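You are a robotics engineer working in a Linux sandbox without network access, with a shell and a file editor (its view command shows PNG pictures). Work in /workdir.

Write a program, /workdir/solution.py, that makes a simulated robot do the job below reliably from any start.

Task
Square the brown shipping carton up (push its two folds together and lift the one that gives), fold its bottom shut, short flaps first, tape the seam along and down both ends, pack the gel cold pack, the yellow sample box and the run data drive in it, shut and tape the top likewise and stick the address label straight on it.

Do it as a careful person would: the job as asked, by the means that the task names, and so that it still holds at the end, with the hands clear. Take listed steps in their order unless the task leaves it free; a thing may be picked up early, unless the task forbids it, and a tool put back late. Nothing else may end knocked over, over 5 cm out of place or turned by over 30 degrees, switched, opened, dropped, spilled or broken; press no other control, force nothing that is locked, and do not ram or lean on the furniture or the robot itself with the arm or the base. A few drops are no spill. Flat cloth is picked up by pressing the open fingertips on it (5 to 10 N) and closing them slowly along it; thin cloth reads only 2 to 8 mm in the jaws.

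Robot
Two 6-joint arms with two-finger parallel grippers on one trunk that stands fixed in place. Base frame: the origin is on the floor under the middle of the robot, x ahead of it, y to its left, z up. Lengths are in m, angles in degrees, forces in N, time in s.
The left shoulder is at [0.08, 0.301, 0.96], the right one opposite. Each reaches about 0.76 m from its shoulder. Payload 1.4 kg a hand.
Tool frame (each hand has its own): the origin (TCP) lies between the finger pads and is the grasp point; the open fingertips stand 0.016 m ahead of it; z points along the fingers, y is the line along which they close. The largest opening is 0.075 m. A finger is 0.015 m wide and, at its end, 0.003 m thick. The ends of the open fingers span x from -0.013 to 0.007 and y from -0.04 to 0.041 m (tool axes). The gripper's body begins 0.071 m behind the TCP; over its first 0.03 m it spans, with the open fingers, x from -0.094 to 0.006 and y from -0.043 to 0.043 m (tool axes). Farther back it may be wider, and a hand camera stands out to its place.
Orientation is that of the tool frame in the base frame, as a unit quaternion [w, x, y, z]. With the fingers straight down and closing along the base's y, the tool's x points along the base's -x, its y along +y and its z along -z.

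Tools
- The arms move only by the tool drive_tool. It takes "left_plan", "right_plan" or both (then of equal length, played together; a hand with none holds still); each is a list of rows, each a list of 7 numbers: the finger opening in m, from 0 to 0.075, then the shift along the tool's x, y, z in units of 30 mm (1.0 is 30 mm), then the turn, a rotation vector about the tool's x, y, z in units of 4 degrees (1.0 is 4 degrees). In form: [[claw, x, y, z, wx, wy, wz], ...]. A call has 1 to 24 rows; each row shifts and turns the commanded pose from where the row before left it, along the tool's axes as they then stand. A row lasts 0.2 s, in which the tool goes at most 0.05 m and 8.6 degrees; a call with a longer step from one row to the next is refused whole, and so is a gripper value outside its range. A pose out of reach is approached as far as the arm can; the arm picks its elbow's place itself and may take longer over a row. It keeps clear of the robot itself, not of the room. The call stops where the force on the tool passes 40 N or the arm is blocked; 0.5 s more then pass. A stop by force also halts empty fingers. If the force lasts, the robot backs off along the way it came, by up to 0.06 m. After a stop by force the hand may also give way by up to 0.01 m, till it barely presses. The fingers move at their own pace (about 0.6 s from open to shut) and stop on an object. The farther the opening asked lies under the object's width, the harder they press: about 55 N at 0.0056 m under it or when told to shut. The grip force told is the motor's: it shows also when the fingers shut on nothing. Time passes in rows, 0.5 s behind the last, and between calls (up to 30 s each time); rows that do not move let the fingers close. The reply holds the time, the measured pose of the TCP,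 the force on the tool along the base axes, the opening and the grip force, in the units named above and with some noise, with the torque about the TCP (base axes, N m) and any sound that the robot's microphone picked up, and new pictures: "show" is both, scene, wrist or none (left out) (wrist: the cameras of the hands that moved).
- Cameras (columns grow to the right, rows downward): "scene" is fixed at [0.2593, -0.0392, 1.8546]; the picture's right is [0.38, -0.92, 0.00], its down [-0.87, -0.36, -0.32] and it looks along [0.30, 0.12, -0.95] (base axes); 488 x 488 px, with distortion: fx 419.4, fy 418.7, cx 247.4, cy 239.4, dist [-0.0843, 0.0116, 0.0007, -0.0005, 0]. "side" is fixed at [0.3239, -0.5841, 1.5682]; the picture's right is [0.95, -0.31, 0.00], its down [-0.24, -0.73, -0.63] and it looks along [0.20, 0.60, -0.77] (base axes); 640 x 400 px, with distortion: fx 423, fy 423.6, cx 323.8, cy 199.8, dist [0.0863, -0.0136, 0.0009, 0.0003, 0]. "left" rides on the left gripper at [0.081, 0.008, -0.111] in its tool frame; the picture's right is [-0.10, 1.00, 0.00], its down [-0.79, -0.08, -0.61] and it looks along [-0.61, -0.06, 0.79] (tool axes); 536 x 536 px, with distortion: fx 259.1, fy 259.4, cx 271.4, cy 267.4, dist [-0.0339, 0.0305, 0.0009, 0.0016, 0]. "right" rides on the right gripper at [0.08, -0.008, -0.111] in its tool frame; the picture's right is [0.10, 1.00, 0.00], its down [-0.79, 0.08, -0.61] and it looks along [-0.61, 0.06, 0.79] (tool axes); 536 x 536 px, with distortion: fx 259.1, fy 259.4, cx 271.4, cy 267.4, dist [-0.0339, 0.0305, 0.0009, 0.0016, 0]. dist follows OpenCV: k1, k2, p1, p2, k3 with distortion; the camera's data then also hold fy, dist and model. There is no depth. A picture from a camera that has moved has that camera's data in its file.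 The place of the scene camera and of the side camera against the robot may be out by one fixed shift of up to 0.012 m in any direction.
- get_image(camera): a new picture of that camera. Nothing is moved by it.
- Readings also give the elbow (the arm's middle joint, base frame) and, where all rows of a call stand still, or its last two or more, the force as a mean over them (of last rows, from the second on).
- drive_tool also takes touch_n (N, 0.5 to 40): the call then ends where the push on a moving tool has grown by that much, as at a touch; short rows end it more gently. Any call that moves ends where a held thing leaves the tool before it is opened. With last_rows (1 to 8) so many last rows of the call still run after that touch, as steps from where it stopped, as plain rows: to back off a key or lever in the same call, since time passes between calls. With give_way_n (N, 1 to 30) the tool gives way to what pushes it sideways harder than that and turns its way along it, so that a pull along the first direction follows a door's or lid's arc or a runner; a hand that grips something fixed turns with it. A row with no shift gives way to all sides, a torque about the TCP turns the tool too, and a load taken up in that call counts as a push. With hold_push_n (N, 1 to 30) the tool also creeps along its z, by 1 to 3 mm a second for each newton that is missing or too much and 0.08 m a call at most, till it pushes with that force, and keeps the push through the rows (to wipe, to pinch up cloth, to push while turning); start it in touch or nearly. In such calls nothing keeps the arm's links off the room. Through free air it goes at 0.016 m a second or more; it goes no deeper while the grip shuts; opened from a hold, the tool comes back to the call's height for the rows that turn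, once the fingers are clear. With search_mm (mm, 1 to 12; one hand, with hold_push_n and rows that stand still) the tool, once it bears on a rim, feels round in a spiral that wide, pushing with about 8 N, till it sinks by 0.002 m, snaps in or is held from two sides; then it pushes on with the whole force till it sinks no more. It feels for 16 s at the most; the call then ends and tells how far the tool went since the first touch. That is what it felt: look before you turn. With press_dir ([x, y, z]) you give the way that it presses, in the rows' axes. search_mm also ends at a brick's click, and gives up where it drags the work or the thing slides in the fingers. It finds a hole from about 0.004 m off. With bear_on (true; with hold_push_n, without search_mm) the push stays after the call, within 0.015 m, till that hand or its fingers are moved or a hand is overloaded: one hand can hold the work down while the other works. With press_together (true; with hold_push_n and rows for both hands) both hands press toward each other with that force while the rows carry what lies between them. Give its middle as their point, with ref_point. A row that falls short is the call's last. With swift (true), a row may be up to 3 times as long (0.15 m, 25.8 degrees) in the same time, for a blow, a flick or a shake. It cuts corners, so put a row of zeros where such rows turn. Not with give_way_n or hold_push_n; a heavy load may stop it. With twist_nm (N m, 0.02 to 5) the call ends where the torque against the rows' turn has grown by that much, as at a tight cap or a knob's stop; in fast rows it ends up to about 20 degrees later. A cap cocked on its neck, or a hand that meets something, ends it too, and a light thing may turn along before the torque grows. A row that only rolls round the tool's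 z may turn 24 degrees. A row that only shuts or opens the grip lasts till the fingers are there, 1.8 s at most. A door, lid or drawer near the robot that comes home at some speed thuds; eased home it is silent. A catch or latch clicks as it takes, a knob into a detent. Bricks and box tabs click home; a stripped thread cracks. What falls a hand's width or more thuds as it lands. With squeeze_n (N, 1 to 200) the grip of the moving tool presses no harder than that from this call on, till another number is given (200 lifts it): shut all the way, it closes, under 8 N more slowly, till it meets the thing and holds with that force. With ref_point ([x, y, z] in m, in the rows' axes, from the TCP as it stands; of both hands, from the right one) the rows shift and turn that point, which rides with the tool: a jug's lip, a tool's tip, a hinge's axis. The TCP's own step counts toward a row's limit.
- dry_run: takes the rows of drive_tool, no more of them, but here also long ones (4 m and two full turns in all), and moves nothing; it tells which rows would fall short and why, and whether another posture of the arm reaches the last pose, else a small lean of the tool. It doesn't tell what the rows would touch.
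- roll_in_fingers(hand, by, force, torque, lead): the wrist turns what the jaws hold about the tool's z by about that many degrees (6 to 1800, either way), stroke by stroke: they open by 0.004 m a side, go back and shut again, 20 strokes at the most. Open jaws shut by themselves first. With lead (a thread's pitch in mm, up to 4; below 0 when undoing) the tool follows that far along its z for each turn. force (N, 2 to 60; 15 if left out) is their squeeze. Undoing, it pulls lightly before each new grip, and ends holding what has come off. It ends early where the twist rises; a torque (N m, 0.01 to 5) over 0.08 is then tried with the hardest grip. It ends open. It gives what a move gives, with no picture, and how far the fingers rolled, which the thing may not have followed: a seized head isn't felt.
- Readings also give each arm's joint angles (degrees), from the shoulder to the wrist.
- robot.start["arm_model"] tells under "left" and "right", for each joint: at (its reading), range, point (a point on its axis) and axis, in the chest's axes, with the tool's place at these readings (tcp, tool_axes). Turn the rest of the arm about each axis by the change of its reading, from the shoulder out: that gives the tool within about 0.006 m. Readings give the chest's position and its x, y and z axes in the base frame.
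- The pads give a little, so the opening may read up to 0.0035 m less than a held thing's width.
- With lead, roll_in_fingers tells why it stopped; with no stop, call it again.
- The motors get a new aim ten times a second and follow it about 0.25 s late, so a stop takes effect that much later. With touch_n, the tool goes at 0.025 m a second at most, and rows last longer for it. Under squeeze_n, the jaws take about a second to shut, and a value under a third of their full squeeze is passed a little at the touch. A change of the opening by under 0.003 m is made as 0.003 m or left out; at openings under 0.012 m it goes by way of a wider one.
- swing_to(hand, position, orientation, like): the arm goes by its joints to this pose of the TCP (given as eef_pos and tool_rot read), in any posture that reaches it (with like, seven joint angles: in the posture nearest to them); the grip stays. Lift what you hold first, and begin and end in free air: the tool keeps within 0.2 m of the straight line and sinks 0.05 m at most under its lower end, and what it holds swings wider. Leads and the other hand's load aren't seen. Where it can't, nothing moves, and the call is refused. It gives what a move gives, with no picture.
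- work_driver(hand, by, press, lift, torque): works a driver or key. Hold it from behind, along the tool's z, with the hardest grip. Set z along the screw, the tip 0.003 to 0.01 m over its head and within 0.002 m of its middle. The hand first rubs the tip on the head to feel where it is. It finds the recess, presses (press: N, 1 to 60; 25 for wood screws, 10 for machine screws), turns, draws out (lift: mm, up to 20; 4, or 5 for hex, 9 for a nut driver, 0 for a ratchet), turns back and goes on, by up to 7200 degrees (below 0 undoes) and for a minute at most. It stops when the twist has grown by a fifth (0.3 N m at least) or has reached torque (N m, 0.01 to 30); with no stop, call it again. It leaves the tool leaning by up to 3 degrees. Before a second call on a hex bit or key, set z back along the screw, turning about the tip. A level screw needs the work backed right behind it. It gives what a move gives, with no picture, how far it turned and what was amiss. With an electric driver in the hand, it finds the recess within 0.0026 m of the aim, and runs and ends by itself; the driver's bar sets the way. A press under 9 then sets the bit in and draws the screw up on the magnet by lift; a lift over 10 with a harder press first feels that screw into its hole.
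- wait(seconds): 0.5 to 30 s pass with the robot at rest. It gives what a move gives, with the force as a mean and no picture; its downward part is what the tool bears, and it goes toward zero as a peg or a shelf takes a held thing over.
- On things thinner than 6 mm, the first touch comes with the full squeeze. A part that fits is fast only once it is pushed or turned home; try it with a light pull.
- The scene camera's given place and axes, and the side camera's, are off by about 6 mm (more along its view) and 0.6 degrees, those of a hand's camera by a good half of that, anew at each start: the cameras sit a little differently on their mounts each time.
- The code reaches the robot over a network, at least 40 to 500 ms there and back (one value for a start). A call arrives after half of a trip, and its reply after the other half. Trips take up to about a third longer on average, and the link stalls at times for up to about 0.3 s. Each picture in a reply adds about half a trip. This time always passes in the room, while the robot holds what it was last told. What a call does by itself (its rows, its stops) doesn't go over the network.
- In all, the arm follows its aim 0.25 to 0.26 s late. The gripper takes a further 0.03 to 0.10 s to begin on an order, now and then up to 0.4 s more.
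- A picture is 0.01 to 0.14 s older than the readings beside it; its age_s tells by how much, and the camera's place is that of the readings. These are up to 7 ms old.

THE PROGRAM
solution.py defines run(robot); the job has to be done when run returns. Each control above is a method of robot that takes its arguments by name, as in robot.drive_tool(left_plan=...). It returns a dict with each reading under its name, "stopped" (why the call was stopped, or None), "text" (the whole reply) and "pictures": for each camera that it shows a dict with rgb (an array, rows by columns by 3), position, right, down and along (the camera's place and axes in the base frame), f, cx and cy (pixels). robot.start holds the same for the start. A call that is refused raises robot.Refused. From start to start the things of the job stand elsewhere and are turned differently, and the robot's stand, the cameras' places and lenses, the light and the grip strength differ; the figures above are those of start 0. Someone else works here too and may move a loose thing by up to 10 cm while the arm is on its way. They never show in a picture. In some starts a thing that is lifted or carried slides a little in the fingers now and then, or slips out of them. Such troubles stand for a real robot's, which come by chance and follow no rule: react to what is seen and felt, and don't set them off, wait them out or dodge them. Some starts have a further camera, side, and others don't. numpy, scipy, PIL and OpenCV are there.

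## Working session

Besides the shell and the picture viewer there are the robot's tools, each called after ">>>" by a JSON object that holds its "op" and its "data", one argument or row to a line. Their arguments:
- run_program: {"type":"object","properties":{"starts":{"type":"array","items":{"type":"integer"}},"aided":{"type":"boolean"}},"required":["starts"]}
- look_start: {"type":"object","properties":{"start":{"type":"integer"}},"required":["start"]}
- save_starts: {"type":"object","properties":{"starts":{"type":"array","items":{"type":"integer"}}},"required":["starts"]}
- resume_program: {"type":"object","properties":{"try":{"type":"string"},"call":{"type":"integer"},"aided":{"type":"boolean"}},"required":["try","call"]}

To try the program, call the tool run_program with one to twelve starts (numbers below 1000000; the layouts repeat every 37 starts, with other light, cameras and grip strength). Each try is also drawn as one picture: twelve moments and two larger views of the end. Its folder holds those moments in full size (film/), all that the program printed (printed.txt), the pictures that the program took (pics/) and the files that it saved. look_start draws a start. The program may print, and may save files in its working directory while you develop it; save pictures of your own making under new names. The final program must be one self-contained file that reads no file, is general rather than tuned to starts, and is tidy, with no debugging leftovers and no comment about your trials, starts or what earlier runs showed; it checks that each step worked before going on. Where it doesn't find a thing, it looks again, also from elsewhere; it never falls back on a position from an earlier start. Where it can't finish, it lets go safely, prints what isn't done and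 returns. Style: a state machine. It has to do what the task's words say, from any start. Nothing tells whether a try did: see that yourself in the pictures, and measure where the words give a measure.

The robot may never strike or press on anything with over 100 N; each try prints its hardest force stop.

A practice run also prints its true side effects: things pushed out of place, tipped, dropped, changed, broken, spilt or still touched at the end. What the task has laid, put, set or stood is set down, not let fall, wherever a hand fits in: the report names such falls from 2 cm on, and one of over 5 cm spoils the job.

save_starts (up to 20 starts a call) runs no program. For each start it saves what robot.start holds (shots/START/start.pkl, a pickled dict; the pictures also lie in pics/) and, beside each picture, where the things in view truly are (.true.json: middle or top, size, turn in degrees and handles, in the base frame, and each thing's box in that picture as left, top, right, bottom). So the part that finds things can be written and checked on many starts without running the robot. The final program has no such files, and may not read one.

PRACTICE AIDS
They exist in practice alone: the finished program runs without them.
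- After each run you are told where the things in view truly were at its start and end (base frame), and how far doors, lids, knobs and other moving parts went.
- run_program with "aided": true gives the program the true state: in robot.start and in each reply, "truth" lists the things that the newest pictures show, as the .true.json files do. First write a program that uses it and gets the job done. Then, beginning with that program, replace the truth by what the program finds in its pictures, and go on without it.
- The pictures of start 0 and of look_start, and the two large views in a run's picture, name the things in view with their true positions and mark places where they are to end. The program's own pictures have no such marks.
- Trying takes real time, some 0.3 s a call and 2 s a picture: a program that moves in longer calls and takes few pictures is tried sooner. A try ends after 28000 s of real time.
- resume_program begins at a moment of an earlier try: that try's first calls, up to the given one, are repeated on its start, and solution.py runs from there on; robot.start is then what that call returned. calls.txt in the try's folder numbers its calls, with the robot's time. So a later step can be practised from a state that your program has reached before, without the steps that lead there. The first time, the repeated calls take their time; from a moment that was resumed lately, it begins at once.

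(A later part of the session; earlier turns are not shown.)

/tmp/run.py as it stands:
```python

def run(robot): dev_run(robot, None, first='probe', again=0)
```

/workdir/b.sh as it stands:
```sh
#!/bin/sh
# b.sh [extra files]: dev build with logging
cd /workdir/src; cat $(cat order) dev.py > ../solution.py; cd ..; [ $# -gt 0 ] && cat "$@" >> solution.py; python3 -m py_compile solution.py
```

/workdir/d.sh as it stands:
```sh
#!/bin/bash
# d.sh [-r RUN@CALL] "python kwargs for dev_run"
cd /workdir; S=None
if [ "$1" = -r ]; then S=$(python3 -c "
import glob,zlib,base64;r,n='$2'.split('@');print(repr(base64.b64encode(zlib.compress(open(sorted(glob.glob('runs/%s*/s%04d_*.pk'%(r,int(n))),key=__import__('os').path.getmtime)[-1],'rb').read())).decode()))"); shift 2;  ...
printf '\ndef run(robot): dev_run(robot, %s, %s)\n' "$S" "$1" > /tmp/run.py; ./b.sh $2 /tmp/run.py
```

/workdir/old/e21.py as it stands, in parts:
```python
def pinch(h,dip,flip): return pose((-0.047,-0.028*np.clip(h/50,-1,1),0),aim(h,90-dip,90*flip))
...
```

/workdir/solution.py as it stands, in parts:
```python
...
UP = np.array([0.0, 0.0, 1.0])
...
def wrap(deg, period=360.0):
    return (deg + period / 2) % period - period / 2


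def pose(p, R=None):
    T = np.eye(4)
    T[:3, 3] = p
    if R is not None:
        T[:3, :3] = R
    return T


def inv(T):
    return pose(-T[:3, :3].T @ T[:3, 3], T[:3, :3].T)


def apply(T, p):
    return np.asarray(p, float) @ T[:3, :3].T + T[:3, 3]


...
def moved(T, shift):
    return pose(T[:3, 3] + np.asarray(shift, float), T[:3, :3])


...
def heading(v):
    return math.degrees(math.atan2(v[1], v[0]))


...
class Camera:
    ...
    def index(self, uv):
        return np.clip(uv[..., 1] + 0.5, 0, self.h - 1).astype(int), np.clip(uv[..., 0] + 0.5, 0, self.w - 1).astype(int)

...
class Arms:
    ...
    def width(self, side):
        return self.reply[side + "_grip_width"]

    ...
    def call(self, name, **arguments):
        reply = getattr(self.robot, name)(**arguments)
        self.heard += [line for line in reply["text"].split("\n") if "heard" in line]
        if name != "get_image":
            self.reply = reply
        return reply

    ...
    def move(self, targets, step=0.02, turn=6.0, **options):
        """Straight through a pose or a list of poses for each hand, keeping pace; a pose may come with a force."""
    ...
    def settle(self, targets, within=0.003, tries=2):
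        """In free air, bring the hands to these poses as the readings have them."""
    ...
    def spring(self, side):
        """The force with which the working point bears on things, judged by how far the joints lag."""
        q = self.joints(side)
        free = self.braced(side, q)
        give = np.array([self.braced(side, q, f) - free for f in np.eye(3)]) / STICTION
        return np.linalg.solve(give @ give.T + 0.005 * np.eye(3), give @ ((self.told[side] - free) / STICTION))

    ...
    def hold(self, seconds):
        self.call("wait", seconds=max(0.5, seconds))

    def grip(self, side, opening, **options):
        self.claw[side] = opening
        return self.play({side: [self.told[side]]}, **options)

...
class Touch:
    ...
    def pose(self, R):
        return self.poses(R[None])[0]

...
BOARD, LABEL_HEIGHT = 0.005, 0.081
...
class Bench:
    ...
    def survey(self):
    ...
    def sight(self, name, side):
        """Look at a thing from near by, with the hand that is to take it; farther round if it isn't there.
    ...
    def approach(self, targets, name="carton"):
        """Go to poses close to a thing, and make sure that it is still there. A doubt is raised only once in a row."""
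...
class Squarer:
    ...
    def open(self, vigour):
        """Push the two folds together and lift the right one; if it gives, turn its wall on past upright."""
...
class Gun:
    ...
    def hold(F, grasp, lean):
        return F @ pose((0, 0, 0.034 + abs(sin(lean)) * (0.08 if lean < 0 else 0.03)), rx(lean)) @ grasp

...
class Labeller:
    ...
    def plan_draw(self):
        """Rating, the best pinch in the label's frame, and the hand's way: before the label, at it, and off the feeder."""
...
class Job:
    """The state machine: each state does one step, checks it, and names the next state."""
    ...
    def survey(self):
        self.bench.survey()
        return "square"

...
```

View /workdir/v/a.png

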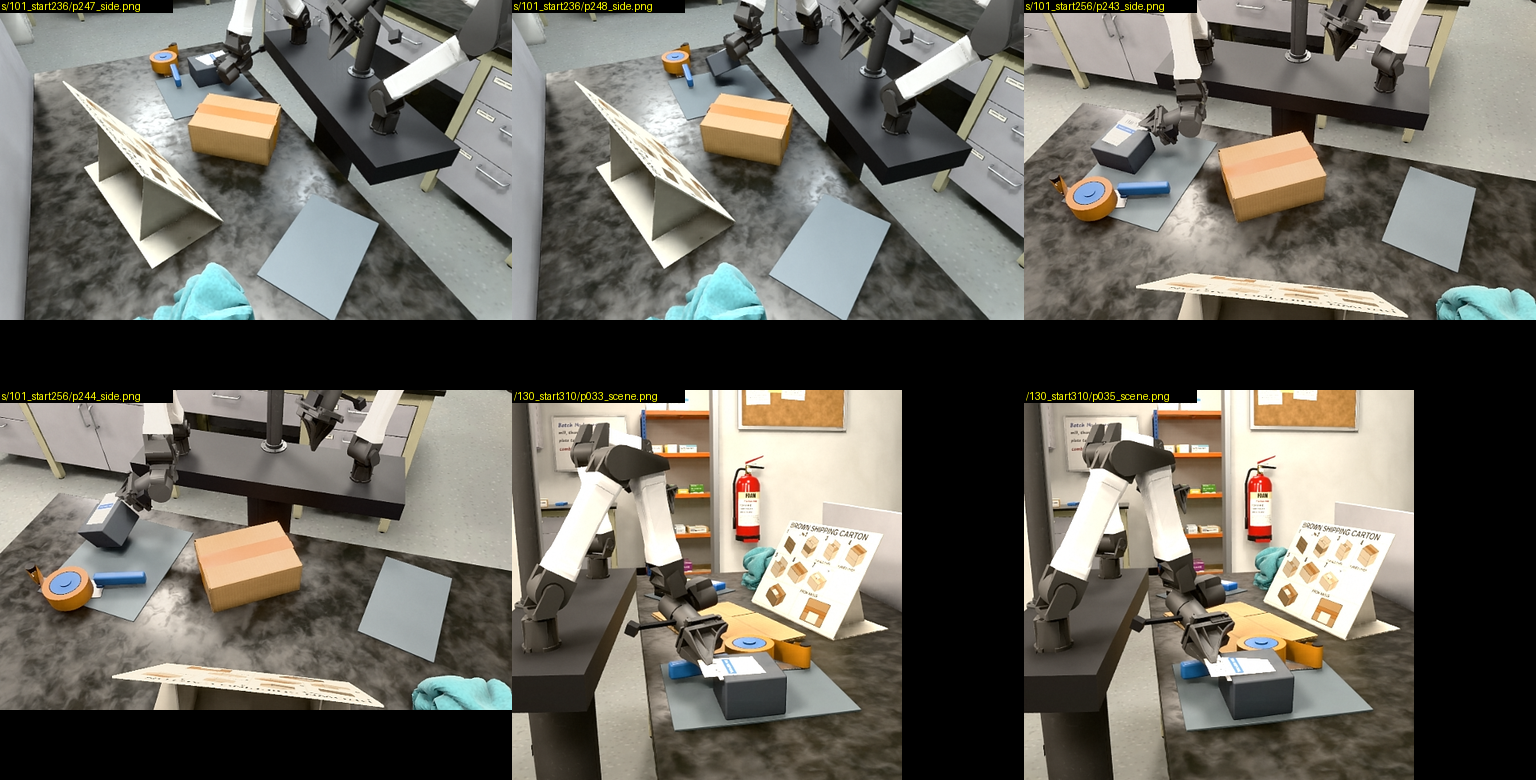

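```bash
cd /workdir; grep -n -A16 "def draw" runs/07[1-6]*/solution.py | grep -i "out, up\|def draw\|\"\"\"" | cut -c1-200 | head; grep -h "for out, up in" runs/*/solution.py | sort | uniq -c | cut -c1-200; tail -32 runs/041*/solution.py | cut -c1-220 | head -34; tail -14 runs/041*/log.txt | cut -c1-200 | head -30; ls runs/130_start310/*.pk; sed -n '/^class Arms/,/def command/p' src/rig.py
```

```text
runs/071_start4/solution.py:1971:    def draw(self):
runs/072_start4/solution.py:1985:    def draw(self):
runs/073_start4/solution.py:1989:    def draw(self):
runs/074_start4/solution.py:1991:    def draw(self):
runs/075_start4/solution.py:1983:    def draw(self):
runs/076_start4/solution.py:1984:    def draw(self):
    189         stacks = [F @ pose((-out, 0, up)) @ self.PINCHES for out, up in ((0, 0), (0.01, 0.02), (0.01, 0.05), (0.01, 0.1))]
      1     path = [F @ pose((-out, 0, up)) @ P for out, up in ((0, 0), (0.01, 0.02), (0.01, 0.05), (0.01, 0.1))]
    """tool pose with the roller's middle at (x, y, z) of the box frame"""
    G = pose((x, y, z), rx(-psi) @ axes([-1, 0, 0], [0, 0, -1])) @ pose(-ROLLER)
    return B @ G @ REVERSED
TOP = 0.0525
def hold_pose(B, y, z, pitch=30): return Touch(apply(B, (0, y, TOP + z)), UP).pose(B[:3, :3] @ aim(-90, pitch))
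def view(g, side, point, along, d):
    T = np.tile(np.eye(4), (len(ATTITUDES), 1, 1)); T[:, :3, :3] = ATTITUDES
    T[:, :3, 3] = point - ATTITUDES @ apply(CAM[side], (0, 0, d)); like = ATTITUDES @ CAM[side][:3, 2] @ unit(along); T, like = T[like > 0.6], like[like > 0.6]
    v = rate(g.room, side, [T], 0.075, None, [g.balls(other_side(side))]); i = np.argmax(np.minimum(v, 1) + 2 * like); log('view', float(v[i]), float(like[i]))
    g.go({side: T[i]}); g.pic(side)

def pinch(h,dip,flip): return pose((-0.047,-0.028*np.clip(h/50,-1,1),0),aim(h,90-dip,90*flip))
def run(robot):
    g = Rig(robot); g.furnish(); B = g.B(); g.room.swap('carton', carton_blocks(B, [90] * 4))
    def show(tag):
        g.pic('right', 'scene'); t = g.T['address label']; log(tag, '#%d' % g.n, t['centre'], t['yaw'], t['tilt'], t['size'], t.get('foot_top_z'), g.at('right')[:3, 3], g.width('right'), g.spring('right')[0].round())
    t = g.T['address label']; L = pose(t['centre'], rz(t['yaw'] + 90)); G = pinch(-75, 22, -1); P = L @ G; back = -unit(P[:3, 2] * vec(1, 1, 0))
    g.claw['right'] = 0.045; g.go(dict(right=moved(P, 0.05 * back))); g.settle(dict(right=moved(P, 0.04 * back))); show('pre')
    g.settle(dict(right=P)); show('in'); g.mark('pinch'); g.grip('right', 0, squeeze_n=30); g.hold(0.5); show('shut')
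    for d, z in ((0.02, 0.01), (0.06, 0.02), (0.1, 0.04)):
        g.move(dict(right=moved(P, -d * L[:3, 0] + z * UP)), step=0.008); show(d)
    g.mark('held')
    for turn in (90, -90):
        Q = B @ pose((-0.045, 0, TOP), rz(turn)) @ G
        if ik('right', Q)[1] > 0: break
    g.go(dict(right=moved(Q, (0, 0, 0.08)))); show('over'); g.pic('side')
    for z in (0.045, 0.03, 0.015, 0.008):
        g.move(dict(right=moved(Q, (0, 0, z))), step=0.008); show(z)
    g.grip('right', 0.015); show('open'); back = -unit(Q[:3, 2] * vec(1, 1, 0))
    for d in (0.015, 0.035, 0.07):
        g.move(dict(right=moved(Q, 0.014 * UP + d * back)), step=0.008); show(d)
    g.pic('side'); g.box()
0.02 #386 [0.382, -0.358, 0.821] -82.0 1 [0.076, 0.114, 0.0] [0.819, 0.822] [0.325, -0.332, 0.832] 0.0 [-0.0, -0.0, -0.0]
0.06 #389 [0.341, -0.36, 0.826] -81.0 13 [0.076, 0.114, 0.0] [0.812, 0.841] [0.284, -0.335, 0.843] 0.0 [-0.0, 1.0, -0.0]
0.1 #392 [0.3, -0.358, 0.84] -81.0 31 [0.076, 0.114, 0.0] [0.81, 0.871] [0.244, -0.337, 0.864] 0.0 [-0.0, 1.0, -0.0]
MARK held 393
over #398 [0.45, 0.061, 0.985] 50.0 50 [0.076, 0.114, 0.0] [0.932, 1.037] [0.478, 0.008, 1.006] 0.0 [0.0, 0.0, -0.0]
0.045 #402 [0.451, 0.065, 0.955] 50.0 37 [0.076, 0.114, 0.0] [0.918, 0.993] [0.48, 0.008, 0.972] 0.0 [-0.0, -0.0, 0.0]
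0.03 #405 [0.452, 0.067, 0.944] 51.0 24 [0.076, 0.114, 0.0] [0.917, 0.971] [0.479, 0.008, 0.957] 0.0 [1.0, 1.0, -0.0]
0.015 #408 [0.452, 0.069, 0.933] 51.0 11 [0.076, 0.114, 0.0] [0.92, 0.947] [0.479, 0.008, 0.942] 0.0 [0.0, 0.0, -0.0]
0.008 #411 [0.453, 0.069, 0.929] 51.0 2 [0.076, 0.114, 0.0] [0.928, 0.931] [0.479, 0.007, 0.934] 0.0 [1.0, 1.0, -0.0]
open #414 [0.452, 0.068, 0.929] 53.0 0 [0.076, 0.114, 0.0] [0.928, 0.929] [0.48, 0.008, 0.938] 0.015 [-0.0, 0.0, -0.0]
0.015 #417 [0.444, 0.054, 0.929] 52.0 1 [0.076, 0.114, 0.0] [0.928, 0.93] [0.472, -0.006, 0.94] 0.015 [-0.0, -0.0, 0.0]
0.035 #420 [0.434, 0.037, 0.929] 53.0 1 [0.076, 0.114, 0.0] [0.928, 0.93] [0.463, -0.021, 0.942] 0.015 [-1.0, -1.0, 1.0]
0.07 #423 [0.425, -0.014, 0.896] 68.0 69 [0.076, 0.114, 0.0] [0.839, 0.953] [0.444, -0.052, 0.941] 0.015 [-0.0, -0.0, 0.0]
  BOX  #424 [0.436, 0.032, 0.876] -45.0 90 wall 87.8 bot [100.1, 90.5, 90.3, 90.2] top [0.0, -0.0, 1.2, 1.1]
runs/130_start310/s0000_probe.pk
class Arms:
    """Moves both arms through poses in the base frame, allowing for their softness and friction."""

    def __init__(self, robot, room):
        self.robot, self.room, self.reply = robot, room, robot.start
        self.told, self.sent = both(self.joints), both(lambda side: read_pose(self.reply, side))
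        self.claw = both(lambda side: 0.075)
        self.tip = both(lambda side: TIP)
        self.weight = both(lambda side: (0.0, TIP))
        self.lead = both(lambda side: np.zeros(6))
        self.trim = both(lambda side: np.zeros(6))
        self.unsure = set()
        self.heard = []

    def at(self, side):
        return fk(side, self.joints(side))

    def aimed(self, side):
        return fk(side, self.told[side])

    def force(self, side):
        return np.array(self.reply[side + "_wrist_force"], float)

    def width(self, side):
        return self.reply[side + "_grip_width"]

    def joints(self, side):
        return np.delete(self.reply[side + "_joint angles"], 2)

    def balls(self, side):
        return self.room.balls(side, self.joints(side), self.width(side))

    def point(self, side, T=None):
        """Where the working point of a hand is: the fingers' ends or the tip of what it holds."""
        return apply(self.at(side) if T is None else T, self.tip[side])

    def carry(self, side, balls=(), weight=0.0, middle=TIP, tip=TIP):
        """Note what a hand holds, in its tool frame."""
        self.room.load[side] = np.reshape(balls, (-1, 4))
        self.weight[side], self.tip[side] = (weight, middle), tip

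    def emptied(self, side):
        return self.weight[side][0] > 0 and self.width(side) < 0.012

    def call(self, name, **arguments):
        reply = getattr(self.robot, name)(**arguments)
        self.heard += [line for line in reply["text"].split("\n") if "heard" in line]
        if name != "get_image":
            self.reply = reply
        return reply

    def past_friction(self, side, q):
        """A command, led on by the dead band of each joint in the way that the joint turns."""
        band = STICTION * (1 + 0.12 * self.weight[side][0])
        self.lead[side] = np.clip(self.lead[side] + 2 * (q - self.told[side]), -band, band)
        self.told[side] = q
        return fk(side, np.clip(q + self.lead[side], Q_LOW + vec(0, 0, 24, 0, 0, 0), Q_HIGH), AS_READ)

    def row(self, side, T):
        step, self.sent[side] = inv(self.sent[side]) @ T, T
        return [float(v) for v in (self.claw[side], *(step[:3, 3] / 0.03), *(np.degrees(rotvec(step[:3, :3])) / 4))]

    def note_halt(self, sides, marks):
        """After a row that fell short, the command is where that row got to; after a stop, it is where the hands are."""
        shortfalls = re.findall(r"(left|right) hand out of reach.*?\(row (\d+):.*?short by ([\d.]+) m", self.reply["text"])
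        if shortfalls and not self.reply["stopped"]:
            row = int(shortfalls[0][1])
            (told, sent), (self.told, self.sent) = marks[row - 1:row + 1]
            for side, _, lack in shortfalls:
                share = min(1, (float(lack) + 0.0005) / (np.linalg.norm((self.sent[side] - sent[side])[:3, 3]) + 1e-9))
                self.told[side] = self.told[side] + share * (told[side] - self.told[side])
                self.sent[side] = blend(self.sent[side], sent[side], share)
        else:
            for side in sides:
                self.told[side], self.sent[side] = self.joints(side), read_pose(self.reply, side)
        self.unsure.update(SIDES)

    def play(self, paths, **options):
        """One row for each set of joint angles. False if the arms were stopped or fell short."""
        rows, marks = {side: [] for side in paths}, [(dict(self.told), dict(self.sent))]
        for i in range(max(len(path) for path in paths.values())):
            legs = {side: (self.sent[side], self.past_friction(side, path[min(i, len(path) - 1)]))
                    for side, path in paths.items()}
            count = max(paces(a, b, 0.0495, 8.5) for a, b in legs.values())
            for k in range(count):
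                for side, (a, b) in legs.items():
                    rows[side].append(self.row(side, blend(a, b, (k + 1) / count)))
                marks.append((dict(self.told), dict(self.sent)))
        for first in range(0, len(marks) - 1, 24):
            reply = self.call("drive_tool", **{side + "_plan": rows[side][first:first + 24] for side in rows}, **options)
            short = reply["stopped"] or "out of reach" in reply["text"]
            if short:
                self.note_halt(paths, marks[first:])
            if "left the tool" in reply["text"] and any(weight for weight, _ in self.weight.values()):
                self.hold(1.5)
            if any(map(self.emptied, SIDES)):
                raise Again("a thing has slipped out of the fingers")
            if short:
                return False
        return True

    def braced(self, side, q, force=(0, 0, 0)):
        """What to tell the soft joints so that they stand at q with their load, the working point pushing with a force."""
        (weight, middle), T = self.weight[side], fk(side, q)
        loads = [(np.asarray(force, float), self.point(side, T)), (weight * UP, apply(T, middle))]
        wrench = sum(np.r_[f, np.cross(p - T[:3, 3], f)] for f, p in loads)
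        return q + self.trim[side] + np.degrees(jacobian(side, q).T @ wrench / STIFFNESS)

    def command(self, side, T, force=(0, 0, 0)):
```

```bash
cd /workdir && cat > src/x1.py <<'EOF'
def feeder(job, tag):
    b = job.bench
    for c in b.eyes.fixed[::-1] + ['right']:
        b.arms.call('get_image', camera=c)
        if all(DEV['n'] - DEV['fresh'].get(n, 0) < 1 + (c != b.eyes.fixed[-1]) for n in ('label feeder', 'address label')): break
    F = b.places['address label']; o = []
    for n in ('label feeder', 'address label'):
        t = DEV['T'].get(n)
        if t: o += [n[-6:], (apply(inv(F), t['centre']) * 1000).round().astype(int), round(wrap(t['yaw'] - heading(F[:3, 0]), 90)), 't', t.get('tilt'), 'a', DEV['n'] - DEV['fresh'][n]]
    log('FD', tag, *o, 'tcp', (apply(inv(F), b.arms.at('right')[:3, 3]) * 1000).round().astype(int), b.arms.width('right'), b.arms.spring('right').round().astype(int))
def probe(job):
    job.bench.survey(); s = job.labeller; arms = s.arms
    s.bench.sight('address label', 'right')
    value, s.pinch, path = s.plan_draw(); log('pinch', value, s.pinch[:3, 3], s.pinch[:3, 2])
    arms.claw['right'] = 0.045
    s.bench.approach({'right': path[0]}, 'address label')
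    arms.settle({'right': path[0]})
    return 'probe2'
def probe2(job):
    s = job.labeller; arms = s.arms; F = moved(s.bench.places['address label'], LABEL_HEIGHT * UP)
    at = lambda out, up: {'right': F @ pose((-out, 0, up)) @ s.pinch}
    arms.settle(at(0, 0)); feeder(job, 'at')
    arms.grip('right', 0.0, squeeze_n=30); arms.hold(0.5); feeder(job, 'pinched')
    for out, up in ((8, 2), (16, 4), (24, 6), (32, 8), (25, 30), (10, 100)):
        arms.move(at(out / 1000, up / 1000), 0.008); feeder(job, (out, up))
    return 'done'
Job.probe, Job.probe2 = probe, probe2
EOF
grep -n "self.fixed" src/eyes.py | head -2; ./d.sh "first='probe', again=0" src/x1.py && python3 -c "import ast;ast.parse(open('solution.py').read())"
```

```text
18:        self.fixed = [name for name in start["pictures"] if name not in SIDES]
19:        self.mount = {name: np.zeros(6) for name in [*self.fixed, *SIDES]}
```

>>> {"op": "run_program", "data": {
  "starts": [310,236,256,305],
  "aided": true
}}

```text
start 310: the program ran to its end; ended at 147 s after 80 calls; force stops 0; side effects: parcel label is still touched; picture: runs/131_start310/film.png
truly, at the start (base frame, m): brown shipping carton middle [0.39, 0.223, 0.742], turned -66.0 degrees; gel cold pack middle [0.412, 0.591, 0.757], turned 136.0 degrees; brown shipping carton inside top [0.349, 0.205, 0.828], turned -66.0 degrees; yellow sample box middle [0.341, 0.533, 0.765], turned 132.0 degrees; run data drive middle [0.27, 0.474, 0.754], turned 129.0 degrees; address label middle [0.406, -0.328, 0.821], turned -83.0 degrees; brown shipping carton back bottom flap middle [0.373, 0.029, 0.752], turned to 0.0 degrees (shut 90.0, open 0.0); brown shipping carton right bottom flap middle [0.391, -0.001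, 0.745], turned to -0.0 degrees (shut 90.0, open 0.0); brown shipping carton front bottom flap middle [0.304, 0.185, 0.742], turned to 0.0 degrees (shut 90.0, open 0.0); brown shipping carton left bottom flap middle [0.293, 0.218, 0.749], turned to 0.0 degrees (shut 90.0, open 0.0); outgoing goods board middle [0.341, 0.533, 0.742], turned 129.0 degrees; brown shipping carton left wall middle [0.376, 0.255, 0.749], turned to 2.0 degrees (shut 90.0, open 0.0); brown shipping carton back wall middle [0.459, 0.068, 0.752], turned to 178.0 degrees (shut 90.0, open 0.0); brown shipping carton left top flap middle [0.458, 0.291, 0.749], turned to 0.0 degrees (shut 90.0, open 0.0); brown shipping carton front top flap middle [0.476, 0.261, 0.742], turned to 0.0 degrees (shut 90.0, open 0.0); blue tape gun middle [0.43, -0.17, 0.774], turned 17.0 degrees
truly, at the end (base frame, m): brown shipping carton middle [0.39, 0.223, 0.742], turned -66.0 degrees; gel cold pack middle [0.412, 0.591, 0.757], turned 136.0 degrees; brown shipping carton inside top [0.349, 0.205, 0.828], turned -66.0 degrees; yellow sample box middle [0.341, 0.533, 0.765], turned 132.0 degrees; run data drive middle [0.27, 0.474, 0.754], turned 129.0 degrees; address label middle [0.419, -0.337, 0.901], turned -68.0 degrees; label feeder middle [0.437, -0.336, 0.782], turned -80.0 degrees; packing tool board middle [0.453, -0.252, 0.742], turned -82.0 degrees; blue tape gun middle [0.433, -0.171, 0.774], turned 18.0 degrees; outgoing goods board middle [0.341, 0.533, 0.742], turned 129.0 degrees; brown shipping carton right bottom flap middle [0.391, -0.001, 0.745], turned to -0.0 degrees (shut 90.0, open 0.0); brown shipping carton left wall middle [0.376, 0.255, 0.749], turned to 2.0 degrees (shut 90.0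, open 0.0); brown shipping carton left bottom flap middle [0.293, 0.218, 0.749], turned to 0.0 degrees (shut 90.0, open 0.0); brown shipping carton left top flap middle [0.458, 0.291, 0.749], turned to 0.0 degrees (shut 90.0, open 0.0); brown shipping carton back bottom flap middle [0.373, 0.029, 0.752], turned to 0.0 degrees (shut 90.0, open 0.0); brown shipping carton front bottom flap middle [0.304, 0.185, 0.742], turned to 0.0 degrees (shut 90.0, open 0.0)
truly, parts that move: brown shipping carton back bottom flap turns from 90 (shut) to 0 (open) degrees: 0 at the start, 0 to 0 on the way, 0 at the end; brown shipping carton right bottom flap turns from 90 (shut) to 0 (open) degrees: -0 at the start, -0 to -0 on the way, -0 at the end; brown shipping carton front bottom flap turns from 90 (shut) to 0 (open) degrees: 0 at the start, 0 to 0 on the way, 0 at the end; brown shipping carton left bottom flap turns from 90 (shut) to 0 (open) degrees: 0 at the start, 0 to 0 on the way, 0 at the end; brown shipping carton left wall turns from 90 (shut) to 0 (open) degrees: 2 at the start, 2 to 2 on the way, 2 at the end; brown shipping carton back wall turns from 90 (shut) to 0 (open) degrees: 178 at the start, 178 to 178 on the way, 178 at the end; brown shipping carton left top flap turns from 90 (shut) to 0 (open) degrees: 0 at the start, 0 to 0 on the way, 0 at the end; brown shipping carton front top flap turns from 90 (shut) to 0 (open) degrees: 0 at the start, 0 to 0 on the way, 0 at the end

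start 236: the program ran to its end; ended at 120 s after 74 calls; force stops 0; side effects: parcel label is still touched; picture: runs/131_start236/film.png
truly, at the start (base frame, m): brown shipping carton middle [0.39, 0.223, 0.742], turned -66.0 degrees; gel cold pack middle [0.412, 0.591, 0.757], turned 136.0 degrees; brown shipping carton inside top [0.349, 0.205, 0.828], turned -66.0 degrees; yellow sample box middle [0.341, 0.533, 0.765], turned 132.0 degrees; run data drive middle [0.27, 0.474, 0.754], turned 129.0 degrees; address label middle [0.406, -0.328, 0.821], turned -83.0 degrees; brown shipping carton back bottom flap middle [0.373, 0.029, 0.752], turned to 0.0 degrees (shut 90.0, open 0.0); brown shipping carton front bottom flap middle [0.304, 0.185, 0.742], turned to 0.0 degrees (shut 90.0, open 0.0); brown shipping carton right bottom flap middle [0.391, -0.001, 0.745], turned to -0.0 degrees (shut 90.0, open 0.0); brown shipping carton left bottom flap middle [0.293, 0.218, 0.749], turned to 0.0 degrees (shut 90.0, open 0.0); brown shipping carton back wall middle [0.459, 0.068, 0.752], turned to 178.0 degrees (shut 90.0, open 0.0); brown shipping carton left wall middle [0.376, 0.255, 0.749], turned to 2.0 degrees (shut 90.0, open 0.0); outgoing goods board middle [0.341, 0.533, 0.742], turned 129.0 degrees; brown shipping carton left top flap middle [0.458, 0.291, 0.749], turned to 0.0 degrees (shut 90.0, open 0.0); brown shipping carton front top flap middle [0.476, 0.261, 0.742], turned to 0.0 degrees (shut 90.0, open 0.0); blue tape gun middle [0.43, -0.17, 0.774], turned 17.0 degrees
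truly, at the end (base frame, m): brown shipping carton middle [0.39, 0.223, 0.742], turned -66.0 degrees; gel cold pack middle [0.412, 0.591, 0.757], turned 136.0 degrees; brown shipping carton inside top [0.349, 0.205, 0.828], turned -66.0 degrees; yellow sample box middle [0.341, 0.533, 0.765], turned 132.0 degrees; run data drive middle [0.27, 0.474, 0.754], turned 129.0 degrees; address label middle [0.393, -0.319, 0.889], turned -82.0 degrees; label feeder middle [0.413, -0.32, 0.782], turned -72.0 degrees; packing tool board middle [0.451, -0.247, 0.742], turned -83.0 degrees; blue tape gun middle [0.43, -0.17, 0.774], turned 17.0 degrees; outgoing goods board middle [0.341, 0.533, 0.742], turned 129.0 degrees; brown shipping carton right bottom flap middle [0.391, -0.001, 0.745], turned to -0.0 degrees (shut 90.0, open 0.0); brown shipping carton left wall middle [0.376, 0.255, 0.749], turned to 2.0 degrees (shut 90.0, open 0.0); brown shipping carton left bottom flap middle [0.293, 0.218, 0.749], turned to 0.0 degrees (shut 90.0, open 0.0); brown shipping carton back bottom flap middle [0.373, 0.029, 0.752], turned to 0.0 degrees (shut 90.0, open 0.0); brown shipping carton left top flap middle [0.458, 0.291, 0.749], turned to 0.0 degrees (shut 90.0, open 0.0); brown shipping carton front bottom flap middle [0.304, 0.185, 0.742], turned to 0.0 degrees (shut 90.0, open 0.0)
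truly, parts that move: brown shipping carton back bottom flap turns from 90 (shut) to 0 (open) degrees: 0 at the start, 0 to 0 on the way, 0 at the end; brown shipping carton front bottom flap turns from 90 (shut) to 0 (open) degrees: 0 at the start, 0 to 0 on the way, 0 at the end; brown shipping carton right bottom flap turns from 90 (shut) to 0 (open) degrees: -0 at the start, -0 to -0 on the way, -0 at the end; brown shipping carton left bottom flap turns from 90 (shut) to 0 (open) degrees: 0 at the start, 0 to 0 on the way, 0 at the end; brown shipping carton back wall turns from 90 (shut) to 0 (open) degrees: 178 at the start, 178 to 178 on the way, 178 at the end; brown shipping carton left wall turns from 90 (shut) to 0 (open) degrees: 2 at the start, 2 to 2 on the way, 2 at the end; brown shipping carton left top flap turns from 90 (shut) to 0 (open) degrees: 0 at the start, 0 to 0 on the way, 0 at the end; brown shipping carton front top flap turns from 90 (shut) to 0 (open) degrees: 0 at the start, 0 to 0 on the way, 0 at the end

start 256: the program ran to its end; ended at 112 s after 71 calls; force stops 0; side effects: parcel label is still touched; picture: runs/131_start256/film.png
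truly, at the start (base frame, m): brown shipping carton middle [0.406, 0.135, 0.742], turned -85.0 degrees; gel cold pack middle [0.516, 0.445, 0.757], turned 84.0 degrees; brown shipping carton inside top [0.361, 0.131, 0.828], turned -85.0 degrees; yellow sample box middle [0.427, 0.466, 0.765], turned 80.0 degrees; run data drive middle [0.337, 0.487, 0.754], turned 76.0 degrees; address label middle [0.407, -0.405, 0.821], turned -96.0 degrees; brown shipping carton back bottom flap middle [0.326, -0.042, 0.752], turned to 0.0 degrees (shut 90.0, open 0.0); brown shipping carton front bottom flap middle [0.312, 0.127, 0.742], turned to 0.0 degrees (shut 90.0, open 0.0); brown shipping carton back wall middle [0.419, -0.035, 0.752], turned to 178.0 degrees (shut 90.0, open 0.0); brown shipping carton left bottom flap middle [0.313, 0.162, 0.749], turned to 0.0 degrees (shut 90.0, open 0.0); brown shipping carton left wall middle [0.403, 0.17, 0.749], turned to 2.0 degrees (shut 90.0, open 0.0); brown shipping carton back top flap middle [0.513, -0.027, 0.752], turned to 0.0 degrees (shut 90.0, open 0.0); brown shipping carton right top flap middle [0.512, -0.063, 0.745], turned to -0.0 degrees (shut 90.0, open 0.0); outgoing goods board middle [0.427, 0.466, 0.742], turned 77.0 degrees; brown shipping carton front top flap middle [0.499, 0.142, 0.742], turned to 0.0 degrees (shut 90.0, open 0.0); brown shipping carton left top flap middle [0.493, 0.177, 0.749], turned to 0.0 degrees (shut 90.0, open 0.0)
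truly, at the end (base frame, m): brown shipping carton middle [0.406, 0.135, 0.742], turned -85.0 degrees; gel cold pack middle [0.516, 0.445, 0.757], turned 84.0 degrees; brown shipping carton inside top [0.361, 0.131, 0.828], turned -85.0 degrees; yellow sample box middle [0.427, 0.466, 0.765], turned 80.0 degrees; run data drive middle [0.337, 0.487, 0.754], turned 76.0 degrees; address label middle [0.396, -0.39, 0.891], turned -91.0 degrees; label feeder middle [0.426, -0.403, 0.782], turned -90.0 degrees; packing tool board middle [0.469, -0.336, 0.742], turned -96.0 degrees; blue tape gun middle [0.466, -0.256, 0.774], turned 4.0 degrees; outgoing goods board middle [0.427, 0.466, 0.742], turned 77.0 degrees; brown shipping carton right wall middle [0.422, -0.07, 0.745], turned to 2.0 degrees (shut 90.0, open 0.0); brown shipping carton back bottom flap middle [0.326, -0.042, 0.752], turned to 0.0 degrees (shut 90.0, open 0.0); brown shipping carton back wall middle [0.419, -0.035, 0.752], turned to 178.0 degrees (shut 90.0, open 0.0); brown shipping carton right top flap middle [0.512, -0.063, 0.745], turned to -0.0 degrees (shut 90.0, open 0.0); brown shipping carton left bottom flap middle [0.313, 0.162, 0.749], turned to 0.0 degrees (shut 90.0, open 0.0); brown shipping carton back top flap middle [0.513, -0.027, 0.752], turned to 0.0 degrees (shut 90.0, open 0.0)
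truly, parts that move: brown shipping carton back bottom flap turns from 90 (shut) to 0 (open) degrees: 0 at the start, 0 to 0 on the way, 0 at the end; brown shipping carton front bottom flap turns from 90 (shut) to 0 (open) degrees: 0 at the start, 0 to 0 on the way, 0 at the end; brown shipping carton back wall turns from 90 (shut) to 0 (open) degrees: 178 at the start, 178 to 178 on the way, 178 at the end; brown shipping carton left bottom flap turns from 90 (shut) to 0 (open) degrees: 0 at the start, 0 to 0 on the way, 0 at the end; brown shipping carton left wall turns from 90 (shut) to 0 (open) degrees: 2 at the start, 2 to 2 on the way, 2 at the end; brown shipping carton back top flap turns from 90 (shut) to 0 (open) degrees: 0 at the start, 0 to 0 on the way, 0 at the end; brown shipping carton right top flap turns from 90 (shut) to 0 (open) degrees: -0 at the start, -0 to -0 on the way, -0 at the end; brown shipping carton front top flap turns from 90 (shut) to 0 (open) degrees: 0 at the start, 0 to 0 on the way, 0 at the end

start 305: the program ran to its end; ended at 129 s after 75 calls; force stops 0; side effects: parcel label is still touched; picture: runs/131_start305/film.png
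truly, at the start (base frame, m): brown shipping carton middle [0.45, -0.016, 0.742], turned -91.0 degrees; gel cold pack middle [0.51, 0.203, 0.757], turned 25.0 degrees; brown shipping carton inside top [0.406, -0.015, 0.828], turned -91.0 degrees; yellow sample box middle [0.481, 0.29, 0.765], turned 21.0 degrees; run data drive middle [0.453, 0.378, 0.754], turned 17.0 degrees; address label middle [0.33, -0.529, 0.821], turned -94.0 degrees; brown shipping carton back bottom flap middle [0.353, -0.184, 0.752], turned to 0.0 degrees (shut 90.0, open 0.0); brown shipping carton front bottom flap middle [0.356, -0.014, 0.742], turned to 0.0 degrees (shut 90.0, open 0.0); brown shipping carton left bottom flap middle [0.361, 0.021, 0.749], turned to 0.0 degrees (shut 90.0, open 0.0); brown shipping carton right bottom flap middle [0.356, -0.219, 0.745], turned to -0.0 degrees (shut 90.0, open 0.0); brown shipping carton back wall middle [0.447, -0.185, 0.752], turned to 178.0 degrees (shut 90.0, open 0.0); brown shipping carton left wall middle [0.451, 0.019, 0.749], turned to 2.0 degrees (shut 90.0, open 0.0); brown shipping carton back top flap middle [0.54, -0.187, 0.752], turned to 0.0 degrees (shut 90.0, open 0.0); brown shipping carton front top flap middle [0.544, -0.018, 0.742], turned to 0.0 degrees (shut 90.0, open 0.0); brown shipping carton left top flap middle [0.541, 0.018, 0.749], turned to 0.0 degrees (shut 90.0, open 0.0); blue tape gun middle [0.384, -0.378, 0.774], turned 6.0 degrees
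truly, at the end (base frame, m): brown shipping carton middle [0.45, -0.016, 0.742], turned -91.0 degrees; gel cold pack middle [0.51, 0.203, 0.757], turned 25.0 degrees; brown shipping carton inside top [0.406, -0.015, 0.828], turned -91.0 degrees; yellow sample box middle [0.481, 0.29, 0.765], turned 21.0 degrees; run data drive middle [0.453, 0.378, 0.754], turned 17.0 degrees; address label middle [0.328, -0.538, 0.889], turned -83.0 degrees; label feeder middle [0.359, -0.548, 0.782], turned -90.0 degrees; packing tool board middle [0.389, -0.468, 0.742], turned -93.0 degrees; blue tape gun middle [0.388, -0.404, 0.774], turned 11.0 degrees; brown shipping carton right bottom flap middle [0.356, -0.219, 0.745], turned to -0.0 degrees (shut 90.0, open 0.0); brown shipping carton back bottom flap middle [0.353, -0.184, 0.752], turned to 0.0 degrees (shut 90.0, open 0.0); brown shipping carton right wall middle [0.446, -0.221, 0.745], turned to 2.0 degrees (shut 90.0, open 0.0); brown shipping carton back wall middle [0.447, -0.185, 0.752], turned to 178.0 degrees (shut 90.0, open 0.0); outgoing goods board middle [0.481, 0.29, 0.742], turned 18.0 degrees; brown shipping carton back top flap middle [0.54, -0.187, 0.752], turned to 0.0 degrees (shut 90.0, open 0.0)
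truly, parts that move: brown shipping carton back bottom flap turns from 90 (shut) to 0 (open) degrees: 0 at the start, 0 to 0 on the way, 0 at the end; brown shipping carton front bottom flap turns from 90 (shut) to 0 (open) degrees: 0 at the start, 0 to 0 on the way, 0 at the end; brown shipping carton left bottom flap turns from 90 (shut) to 0 (open) degrees: 0 at the start, 0 to 0 on the way, 0 at the end; brown shipping carton right bottom flap turns from 90 (shut) to 0 (open) degrees: -0 at the start, -0 to -0 on the way, -0 at the end; brown shipping carton back wall turns from 90 (shut) to 0 (open) degrees: 178 at the start, 178 to 178 on the way, 178 at the end; brown shipping carton left wall turns from 90 (shut) to 0 (open) degrees: 2 at the start, 2 to 2 on the way, 2 at the end; brown shipping carton back top flap turns from 90 (shut) to 0 (open) degrees: 0 at the start, 0 to 0 on the way, 0 at the end; brown shipping carton front top flap turns from 90 (shut) to 0 (open) degrees: 0 at the start, 0 to 0 on the way, 0 at the end
```

```bash
cd /workdir; for d in runs/131_*; do echo $d; grep "FD\|pinch\|END\|>>\|probe2" $d/log.txt | cut -c1-260; done; cp old/final_c21a.py solution.py
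```

```text
runs/131_start236
pinch 0.314 [-0.047, 0.028, 0.0] [0.435, -0.819, -0.375]
STATE probe2 #55 sim 105 real 163 cpu 7
FD at feeder [22, 0, 42] -1 t 0 a 0  label [-4, 1, 81] -1 t 0 a 0 tcp [-45, 29, 83] 0.045 [0, -1, 0]
FD pinched feeder [22, 0, 43] -1 t 0 a 0  label [-4, 0, 81] -1 t 1 a 0 tcp [-48, 28, 81] 0.013 [1, -1, -1]
FD (8, 2) feeder [20, 1, 43] 1 t 0 a 0  label [-6, 0, 81] 1 t 1 a 0 tcp [-51, 28, 82] 0.013 [-3, 1, 0]
FD (16, 4) feeder [15, 4, 43] 5 t 0 a 0  label [-12, 1, 81] 4 t 2 a 0 tcp [-61, 27, 82] 0.011 [-4, 2, 0]
FD (24, 6) feeder [11, 6, 43] 7 t 1 a 0  label [-18, 1, 82] 4 t 3 a 0 tcp [-68, 27, 82] 0.011 [-6, 3, 2]
FD (32, 8) feeder [4, 9, 42] 10 t 0 a 0  label [-29, 0, 86] 0 t 13 a 0 tcp [-78, 28, 81] 0.011 [-5, 2, 2]
  >>#71 ['stopped in row 3 (right hand): the held thing left the tool; the commanded pose is now the measured one']
FD (25, 30) feeder [4, 8, 42] 10 t 0 a 0  label [-24, 5, 88] 4 t 16 a 0 tcp [-73, 29, 108] 0.0 [0, 0, 0]
FD (10, 100) feeder [4, 8, 42] 10 t 0 a 0  label [-15, 12, 149] 0 t 56 a 0 tcp [-57, 29, 181] 0.0 [0, 0, 0]
END done #74 real 205
runs/131_start256
pinch 0.287 [-0.047, 0.028, 0.0] [0.435, -0.819, -0.375]
STATE probe2 #54 sim 98 real 152 cpu 6
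FD at feeder [27, 1, 42] 0 t 0 a 0  label [1, 2, 81] 0 t 0 a 0 tcp [-48, 28, 80] 0.045 [0, 0, 0]
FD pinched feeder [27, 1, 43] 0 t 0 a 0  label [1, 2, 84] 0 t 11 a 0 tcp [-48, 26, 81] 0.011 [-1, 1, 0]
FD (8, 2) feeder [26, 2, 43] 2 t 1 a 0  label [-1, 2, 86] 0 t 16 a 0 tcp [-51, 28, 82] 0.011 [-2, 2, 0]
FD (16, 4) feeder [19, 6, 42] 6 t 0 a 0  label [-11, 2, 84] 0 t 6 a 0 tcp [-61, 28, 80] 0.011 [-2, 2, 1]
FD (24, 6) feeder [19, 6, 42] 6 t 0 a 0  label [-17, 5, 80] 8 t 0 a 0 tcp [-71, 26, 91] 0.0 [-1, 1, -1]
FD (32, 8) feeder [19, 6, 42] 6 t 0 a 0  label [-26, 4, 80] 8 t 1 a 0 tcp [-80, 26, 91] 0.0 [0, 1, -1]
FD (25, 30) feeder [19, 6, 42] 6 t 0 a 0  label [-19, 10, 94] 7 t 22 a 0 tcp [-72, 27, 113] 0.0 [0, 0, -1]
FD (10, 100) feeder [19, 6, 42] 6 t 0 a 0  label [-12, 16, 151] 5 t 53 a 0 tcp [-58, 28, 181] 0.0 [1, -1, -1]
END done #71 real 193
runs/131_start305
pinch 0.313 [-0.047, 0.028, 0.0] [0.032, -0.927, -0.375]
STATE probe2 #56 sim 109 real 173 cpu 6
FD at feeder [29, -14, 42] 4 t 0 a 0  label [3, -16, 81] 4 t 0 a 0 tcp [-50, 24, 77] 0.045 [1, 5, 2]
FD pinched feeder [29, -15, 42] 4 t 0 a 0  label [3, -15, 80] 8 t 1 a 0 tcp [-57, 22, 92] 0.0 [3, 2, -3]
FD (8, 2) feeder [29, -15, 42] 4 t 0 a 0  label [4, -15, 81] 9 t 1 a 0 tcp [-59, 21, 91] 0.0 [1, 5, -2]
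FD (16, 4) feeder [29, -15, 42] 4 t 0 a 0  label [-1, -14, 81] 9 t 1 a 0 tcp [-64, 22, 91] 0.0 [0, 5, -2]
FD (24, 6) feeder [29, -15, 42] 4 t 0 a 0  label [-8, -13, 80] 9 t 0 a 0 tcp [-71, 23, 91] 0.0 [0, 5, -1]
FD (32, 8) feeder [29, -15, 42] 4 t 0 a 0  label [-22, -12, 83] 9 t 21 a 0 tcp [-83, 23, 89] 0.0 [1, 6, 1]
FD (25, 30) feeder [29, -15, 42] 4 t 0 a 0  label [-13, -11, 91] 10 t 18 a 0 tcp [-75, 23, 111] 0.0 [1, 7, 1]
FD (10, 100) feeder [29, -15, 42] 4 t 0 a 0  label [-2, -7, 149] 11 t 49 a 0 tcp [-60, 21, 180] 0.0 [0, 9, 2]
END done #75 real 233
runs/131_start310
pinch 0.308 [-0.047, 0.028, 0.0] [0.032, -0.927, -0.375]
STATE probe2 #61 sim 128 real 201 cpu 7
FD at feeder [26, -5, 42] 2 t 0 a 0  label [0, -7, 81] 2 t 0 a 0 tcp [-54, 29, 77] 0.045 [2, 1, 2]
FD pinched feeder [27, -10, 42] 3 t 0 a 0  label [16, -19, 81] 12 t 2 a 0 tcp [-49, 10, 91] 0.0 [-1, 10, 1]
FD (8, 2) feeder [27, -10, 42] 3 t 0 a 0  label [14, -19, 81] 12 t 3 a 0 tcp [-50, 12, 92] 0.0 [-2, 10, 2]
FD (16, 4) feeder [27, -10, 42] 3 t 0 a 0  label [9, -18, 81] 12 t 3 a 0 tcp [-56, 12, 91] 0.0 [-3, 11, 2]
FD (24, 6) feeder [27, -10, 42] 3 t 0 a 0  label [0, -18, 81] 12 t 2 a 0 tcp [-65, 12, 91] 0.0 [-3, 12, 3]
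FD (32, 8) feeder [27, -10, 42] 3 t 0 a 0  label [-8, -18, 82] 13 t 6 a 0 tcp [-73, 11, 93] 0.0 [-3, 12, 3]
FD (25, 30) feeder [27, -10, 42] 3 t 0 a 0  label [-1, -14, 98] 14 t 23 a 0 tcp [-65, 13, 115] 0.0 [-3, 11, 3]
FD (10, 100) feeder [27, -10, 42] 3 t 0 a 0  label [8, -9, 160] 15 t 47 a 0 tcp [-51, 12, 186] 0.0 [-2, 11, 3]
END done #80 real 259
```

```bash
cd /workdir && python3 - <<'EOF'
s=open('src/x1.py').read()
s=s[:s.index('def probe2')]+'''def probe2(job):
    s = job.labeller; arms = s.arms; F = moved(s.bench.places['address label'], LABEL_HEIGHT * UP)
    for back, z, squeeze in VARIANTS:
        at = lambda out, up: {'right': s.back(F @ pose((-out, 0, up)) @ s.pinch, back / 1000, z / 1000)}
        arms.settle(at(0, 0)); feeder(job, ('at', back, z, squeeze))
        arms.grip('right', 0.0, squeeze_n=squeeze); arms.hold(0.5); feeder(job, ('pinched', arms.reply['right_finger_force']))
        if arms.width('right') < 0.003: break
        arms.move(at(0.004, 0.008), 0.008); feeder(job, 'tug')
        if arms.width('right') < 0.003: break
        arms.move(at(0, 0), 0.008); arms.grip('right', 0.035)
    else: return 'done'
    for out, up in ((10, 20), (10, 50), (10, 100)):
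        arms.move(at(out / 1000, up / 1000), 0.008); feeder(job, (out, up))
    return 'done'
Job.probe, Job.probe2 = probe, probe2
VARIANTS = [(10, 8, 30), (0, 8, 200), (0, -8, 30)]
'''
open('src/x1.py','w').write(s)
EOF
./d.sh -r 131_start236@55 "again=0" src/x1.py && python3 -c "import ast;ast.parse(open('solution.py').read())"
```

```text
(no output)
```

>>> {"op": "resume_program", "data": {
  "try": "131_start236",
  "call": 55,
  "aided": true
}}

```text
start 236: the program ran to its end; ended at 115 s after 11 calls; force stops 0; side effects: parcel label is still touched; picture: runs/132_start236/film.png
truly, at the start (base frame, m): brown shipping carton middle [0.39, 0.223, 0.742], turned -66.0 degrees; gel cold pack middle [0.412, 0.591, 0.757], turned 136.0 degrees; brown shipping carton inside top [0.349, 0.205, 0.828], turned -66.0 degrees; yellow sample box middle [0.341, 0.533, 0.765], turned 132.0 degrees; run data drive middle [0.27, 0.474, 0.754], turned 129.0 degrees; address label middle [0.406, -0.328, 0.821], turned -83.0 degrees; brown shipping carton back bottom flap middle [0.373, 0.029, 0.752], turned to 0.0 degrees (shut 90.0, open 0.0); brown shipping carton front bottom flap middle [0.304, 0.185, 0.742], turned to 0.0 degrees (shut 90.0, open 0.0); brown shipping carton right bottom flap middle [0.391, -0.001, 0.745], turned to -0.0 degrees (shut 90.0, open 0.0); brown shipping carton left bottom flap middle [0.293, 0.218, 0.749], turned to 0.0 degrees (shut 90.0, open 0.0); brown shipping carton back wall middle [0.459, 0.068, 0.752], turned to 178.0 degrees (shut 90.0, open 0.0); brown shipping carton left wall middle [0.376, 0.255, 0.749], turned to 2.0 degrees (shut 90.0, open 0.0); outgoing goods board middle [0.341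, 0.533, 0.742], turned 129.0 degrees; brown shipping carton left top flap middle [0.458, 0.291, 0.749], turned to 0.0 degrees (shut 90.0, open 0.0); brown shipping carton front top flap middle [0.476, 0.261, 0.742], turned to 0.0 degrees (shut 90.0, open 0.0); blue tape gun middle [0.43, -0.17, 0.774], turned 17.0 degrees
truly, at the end (base frame, m): brown shipping carton middle [0.39, 0.223, 0.742], turned -66.0 degrees; gel cold pack middle [0.412, 0.591, 0.757], turned 136.0 degrees; brown shipping carton inside top [0.349, 0.205, 0.828], turned -66.0 degrees; yellow sample box middle [0.341, 0.533, 0.765], turned 132.0 degrees; run data drive middle [0.27, 0.474, 0.754], turned 129.0 degrees; address label middle [0.389, -0.323, 0.897], turned -90.0 degrees; label feeder middle [0.432, -0.325, 0.782], turned -83.0 degrees; packing tool board middle [0.451, -0.247, 0.742], turned -83.0 degrees; blue tape gun middle [0.43, -0.17, 0.774], turned 17.0 degrees; outgoing goods board middle [0.341, 0.533, 0.742], turned 129.0 degrees; brown shipping carton right bottom flap middle [0.391, -0.001, 0.745], turned to -0.0 degrees (shut 90.0, open 0.0); brown shipping carton left wall middle [0.376, 0.255, 0.749], turned to 2.0 degrees (shut 90.0, open 0.0); brown shipping carton left bottom flap middle [0.293, 0.218, 0.749], turned to 0.0 degrees (shut 90.0, open 0.0); brown shipping carton back bottom flap middle [0.373, 0.029, 0.752], turned to 0.0 degrees (shut 90.0, open 0.0); brown shipping carton left top flap middle [0.458, 0.291, 0.749], turned to 0.0 degrees (shut 90.0, open 0.0); brown shipping carton front bottom flap middle [0.304, 0.185, 0.742], turned to 0.0 degrees (shut 90.0, open 0.0)
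truly, parts that move: brown shipping carton back bottom flap turns from 90 (shut) to 0 (open) degrees: 0 at the start, 0 to 0 on the way, 0 at the end; brown shipping carton front bottom flap turns from 90 (shut) to 0 (open) degrees: 0 at the start, 0 to 0 on the way, 0 at the end; brown shipping carton right bottom flap turns from 90 (shut) to 0 (open) degrees: -0 at the start, -0 to -0 on the way, -0 at the end; brown shipping carton left bottom flap turns from 90 (shut) to 0 (open) degrees: 0 at the start, 0 to 0 on the way, 0 at the end; brown shipping carton back wall turns from 90 (shut) to 0 (open) degrees: 178 at the start, 178 to 178 on the way, 178 at the end; brown shipping carton left wall turns from 90 (shut) to 0 (open) degrees: 2 at the start, 2 to 2 on the way, 2 at the end; brown shipping carton left top flap turns from 90 (shut) to 0 (open) degrees: 0 at the start, 0 to 0 on the way, 0 at the end; brown shipping carton front top flap turns from 90 (shut) to 0 (open) degrees: 0 at the start, 0 to 0 on the way, 0 at the end
```

```bash
cd /workdir; for d in runs/132_*; do echo $d; grep "FD\|pinch\|END\|>>\|probe2" $d/log.txt | cut -c1-260; done; cp old/final_c21a.py solution.py
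```

```text
runs/132_start236
STATE probe2 #55 sim 105 real 0 cpu 0
FD ('at', 10, 8, 30) feeder [22, 0, 42] -1 t 0 a 0  label [-4, 1, 81] -1 t 0 a 0 tcp [-53, 37, 88] 0.045 [0, -1, 0]
FD ('pinched', 43.4) feeder [22, 0, 42] -1 t 0 a 0  label [-4, 1, 80] -1 t 0 a 0 tcp [-54, 35, 94] 0.0 [-1, 0, -2]
FD (10, 20) feeder [22, 0, 42] -1 t 0 a 0  label [-16, -2, 90] -3 t 17 a 0 tcp [-65, 34, 111] 0.0 [0, 1, -1]
FD (10, 50) feeder [22, 0, 42] -1 t 0 a 0  label [-17, 3, 112] -5 t 35 a 0 tcp [-63, 36, 140] 0.0 [1, 0, -1]
FD (10, 100) feeder [22, 0, 42] -1 t 0 a 0  label [-20, 8, 157] -8 t 56 a 0 tcp [-62, 35, 191] 0.0 [0, 1, 0]
END done #66 real 30
```

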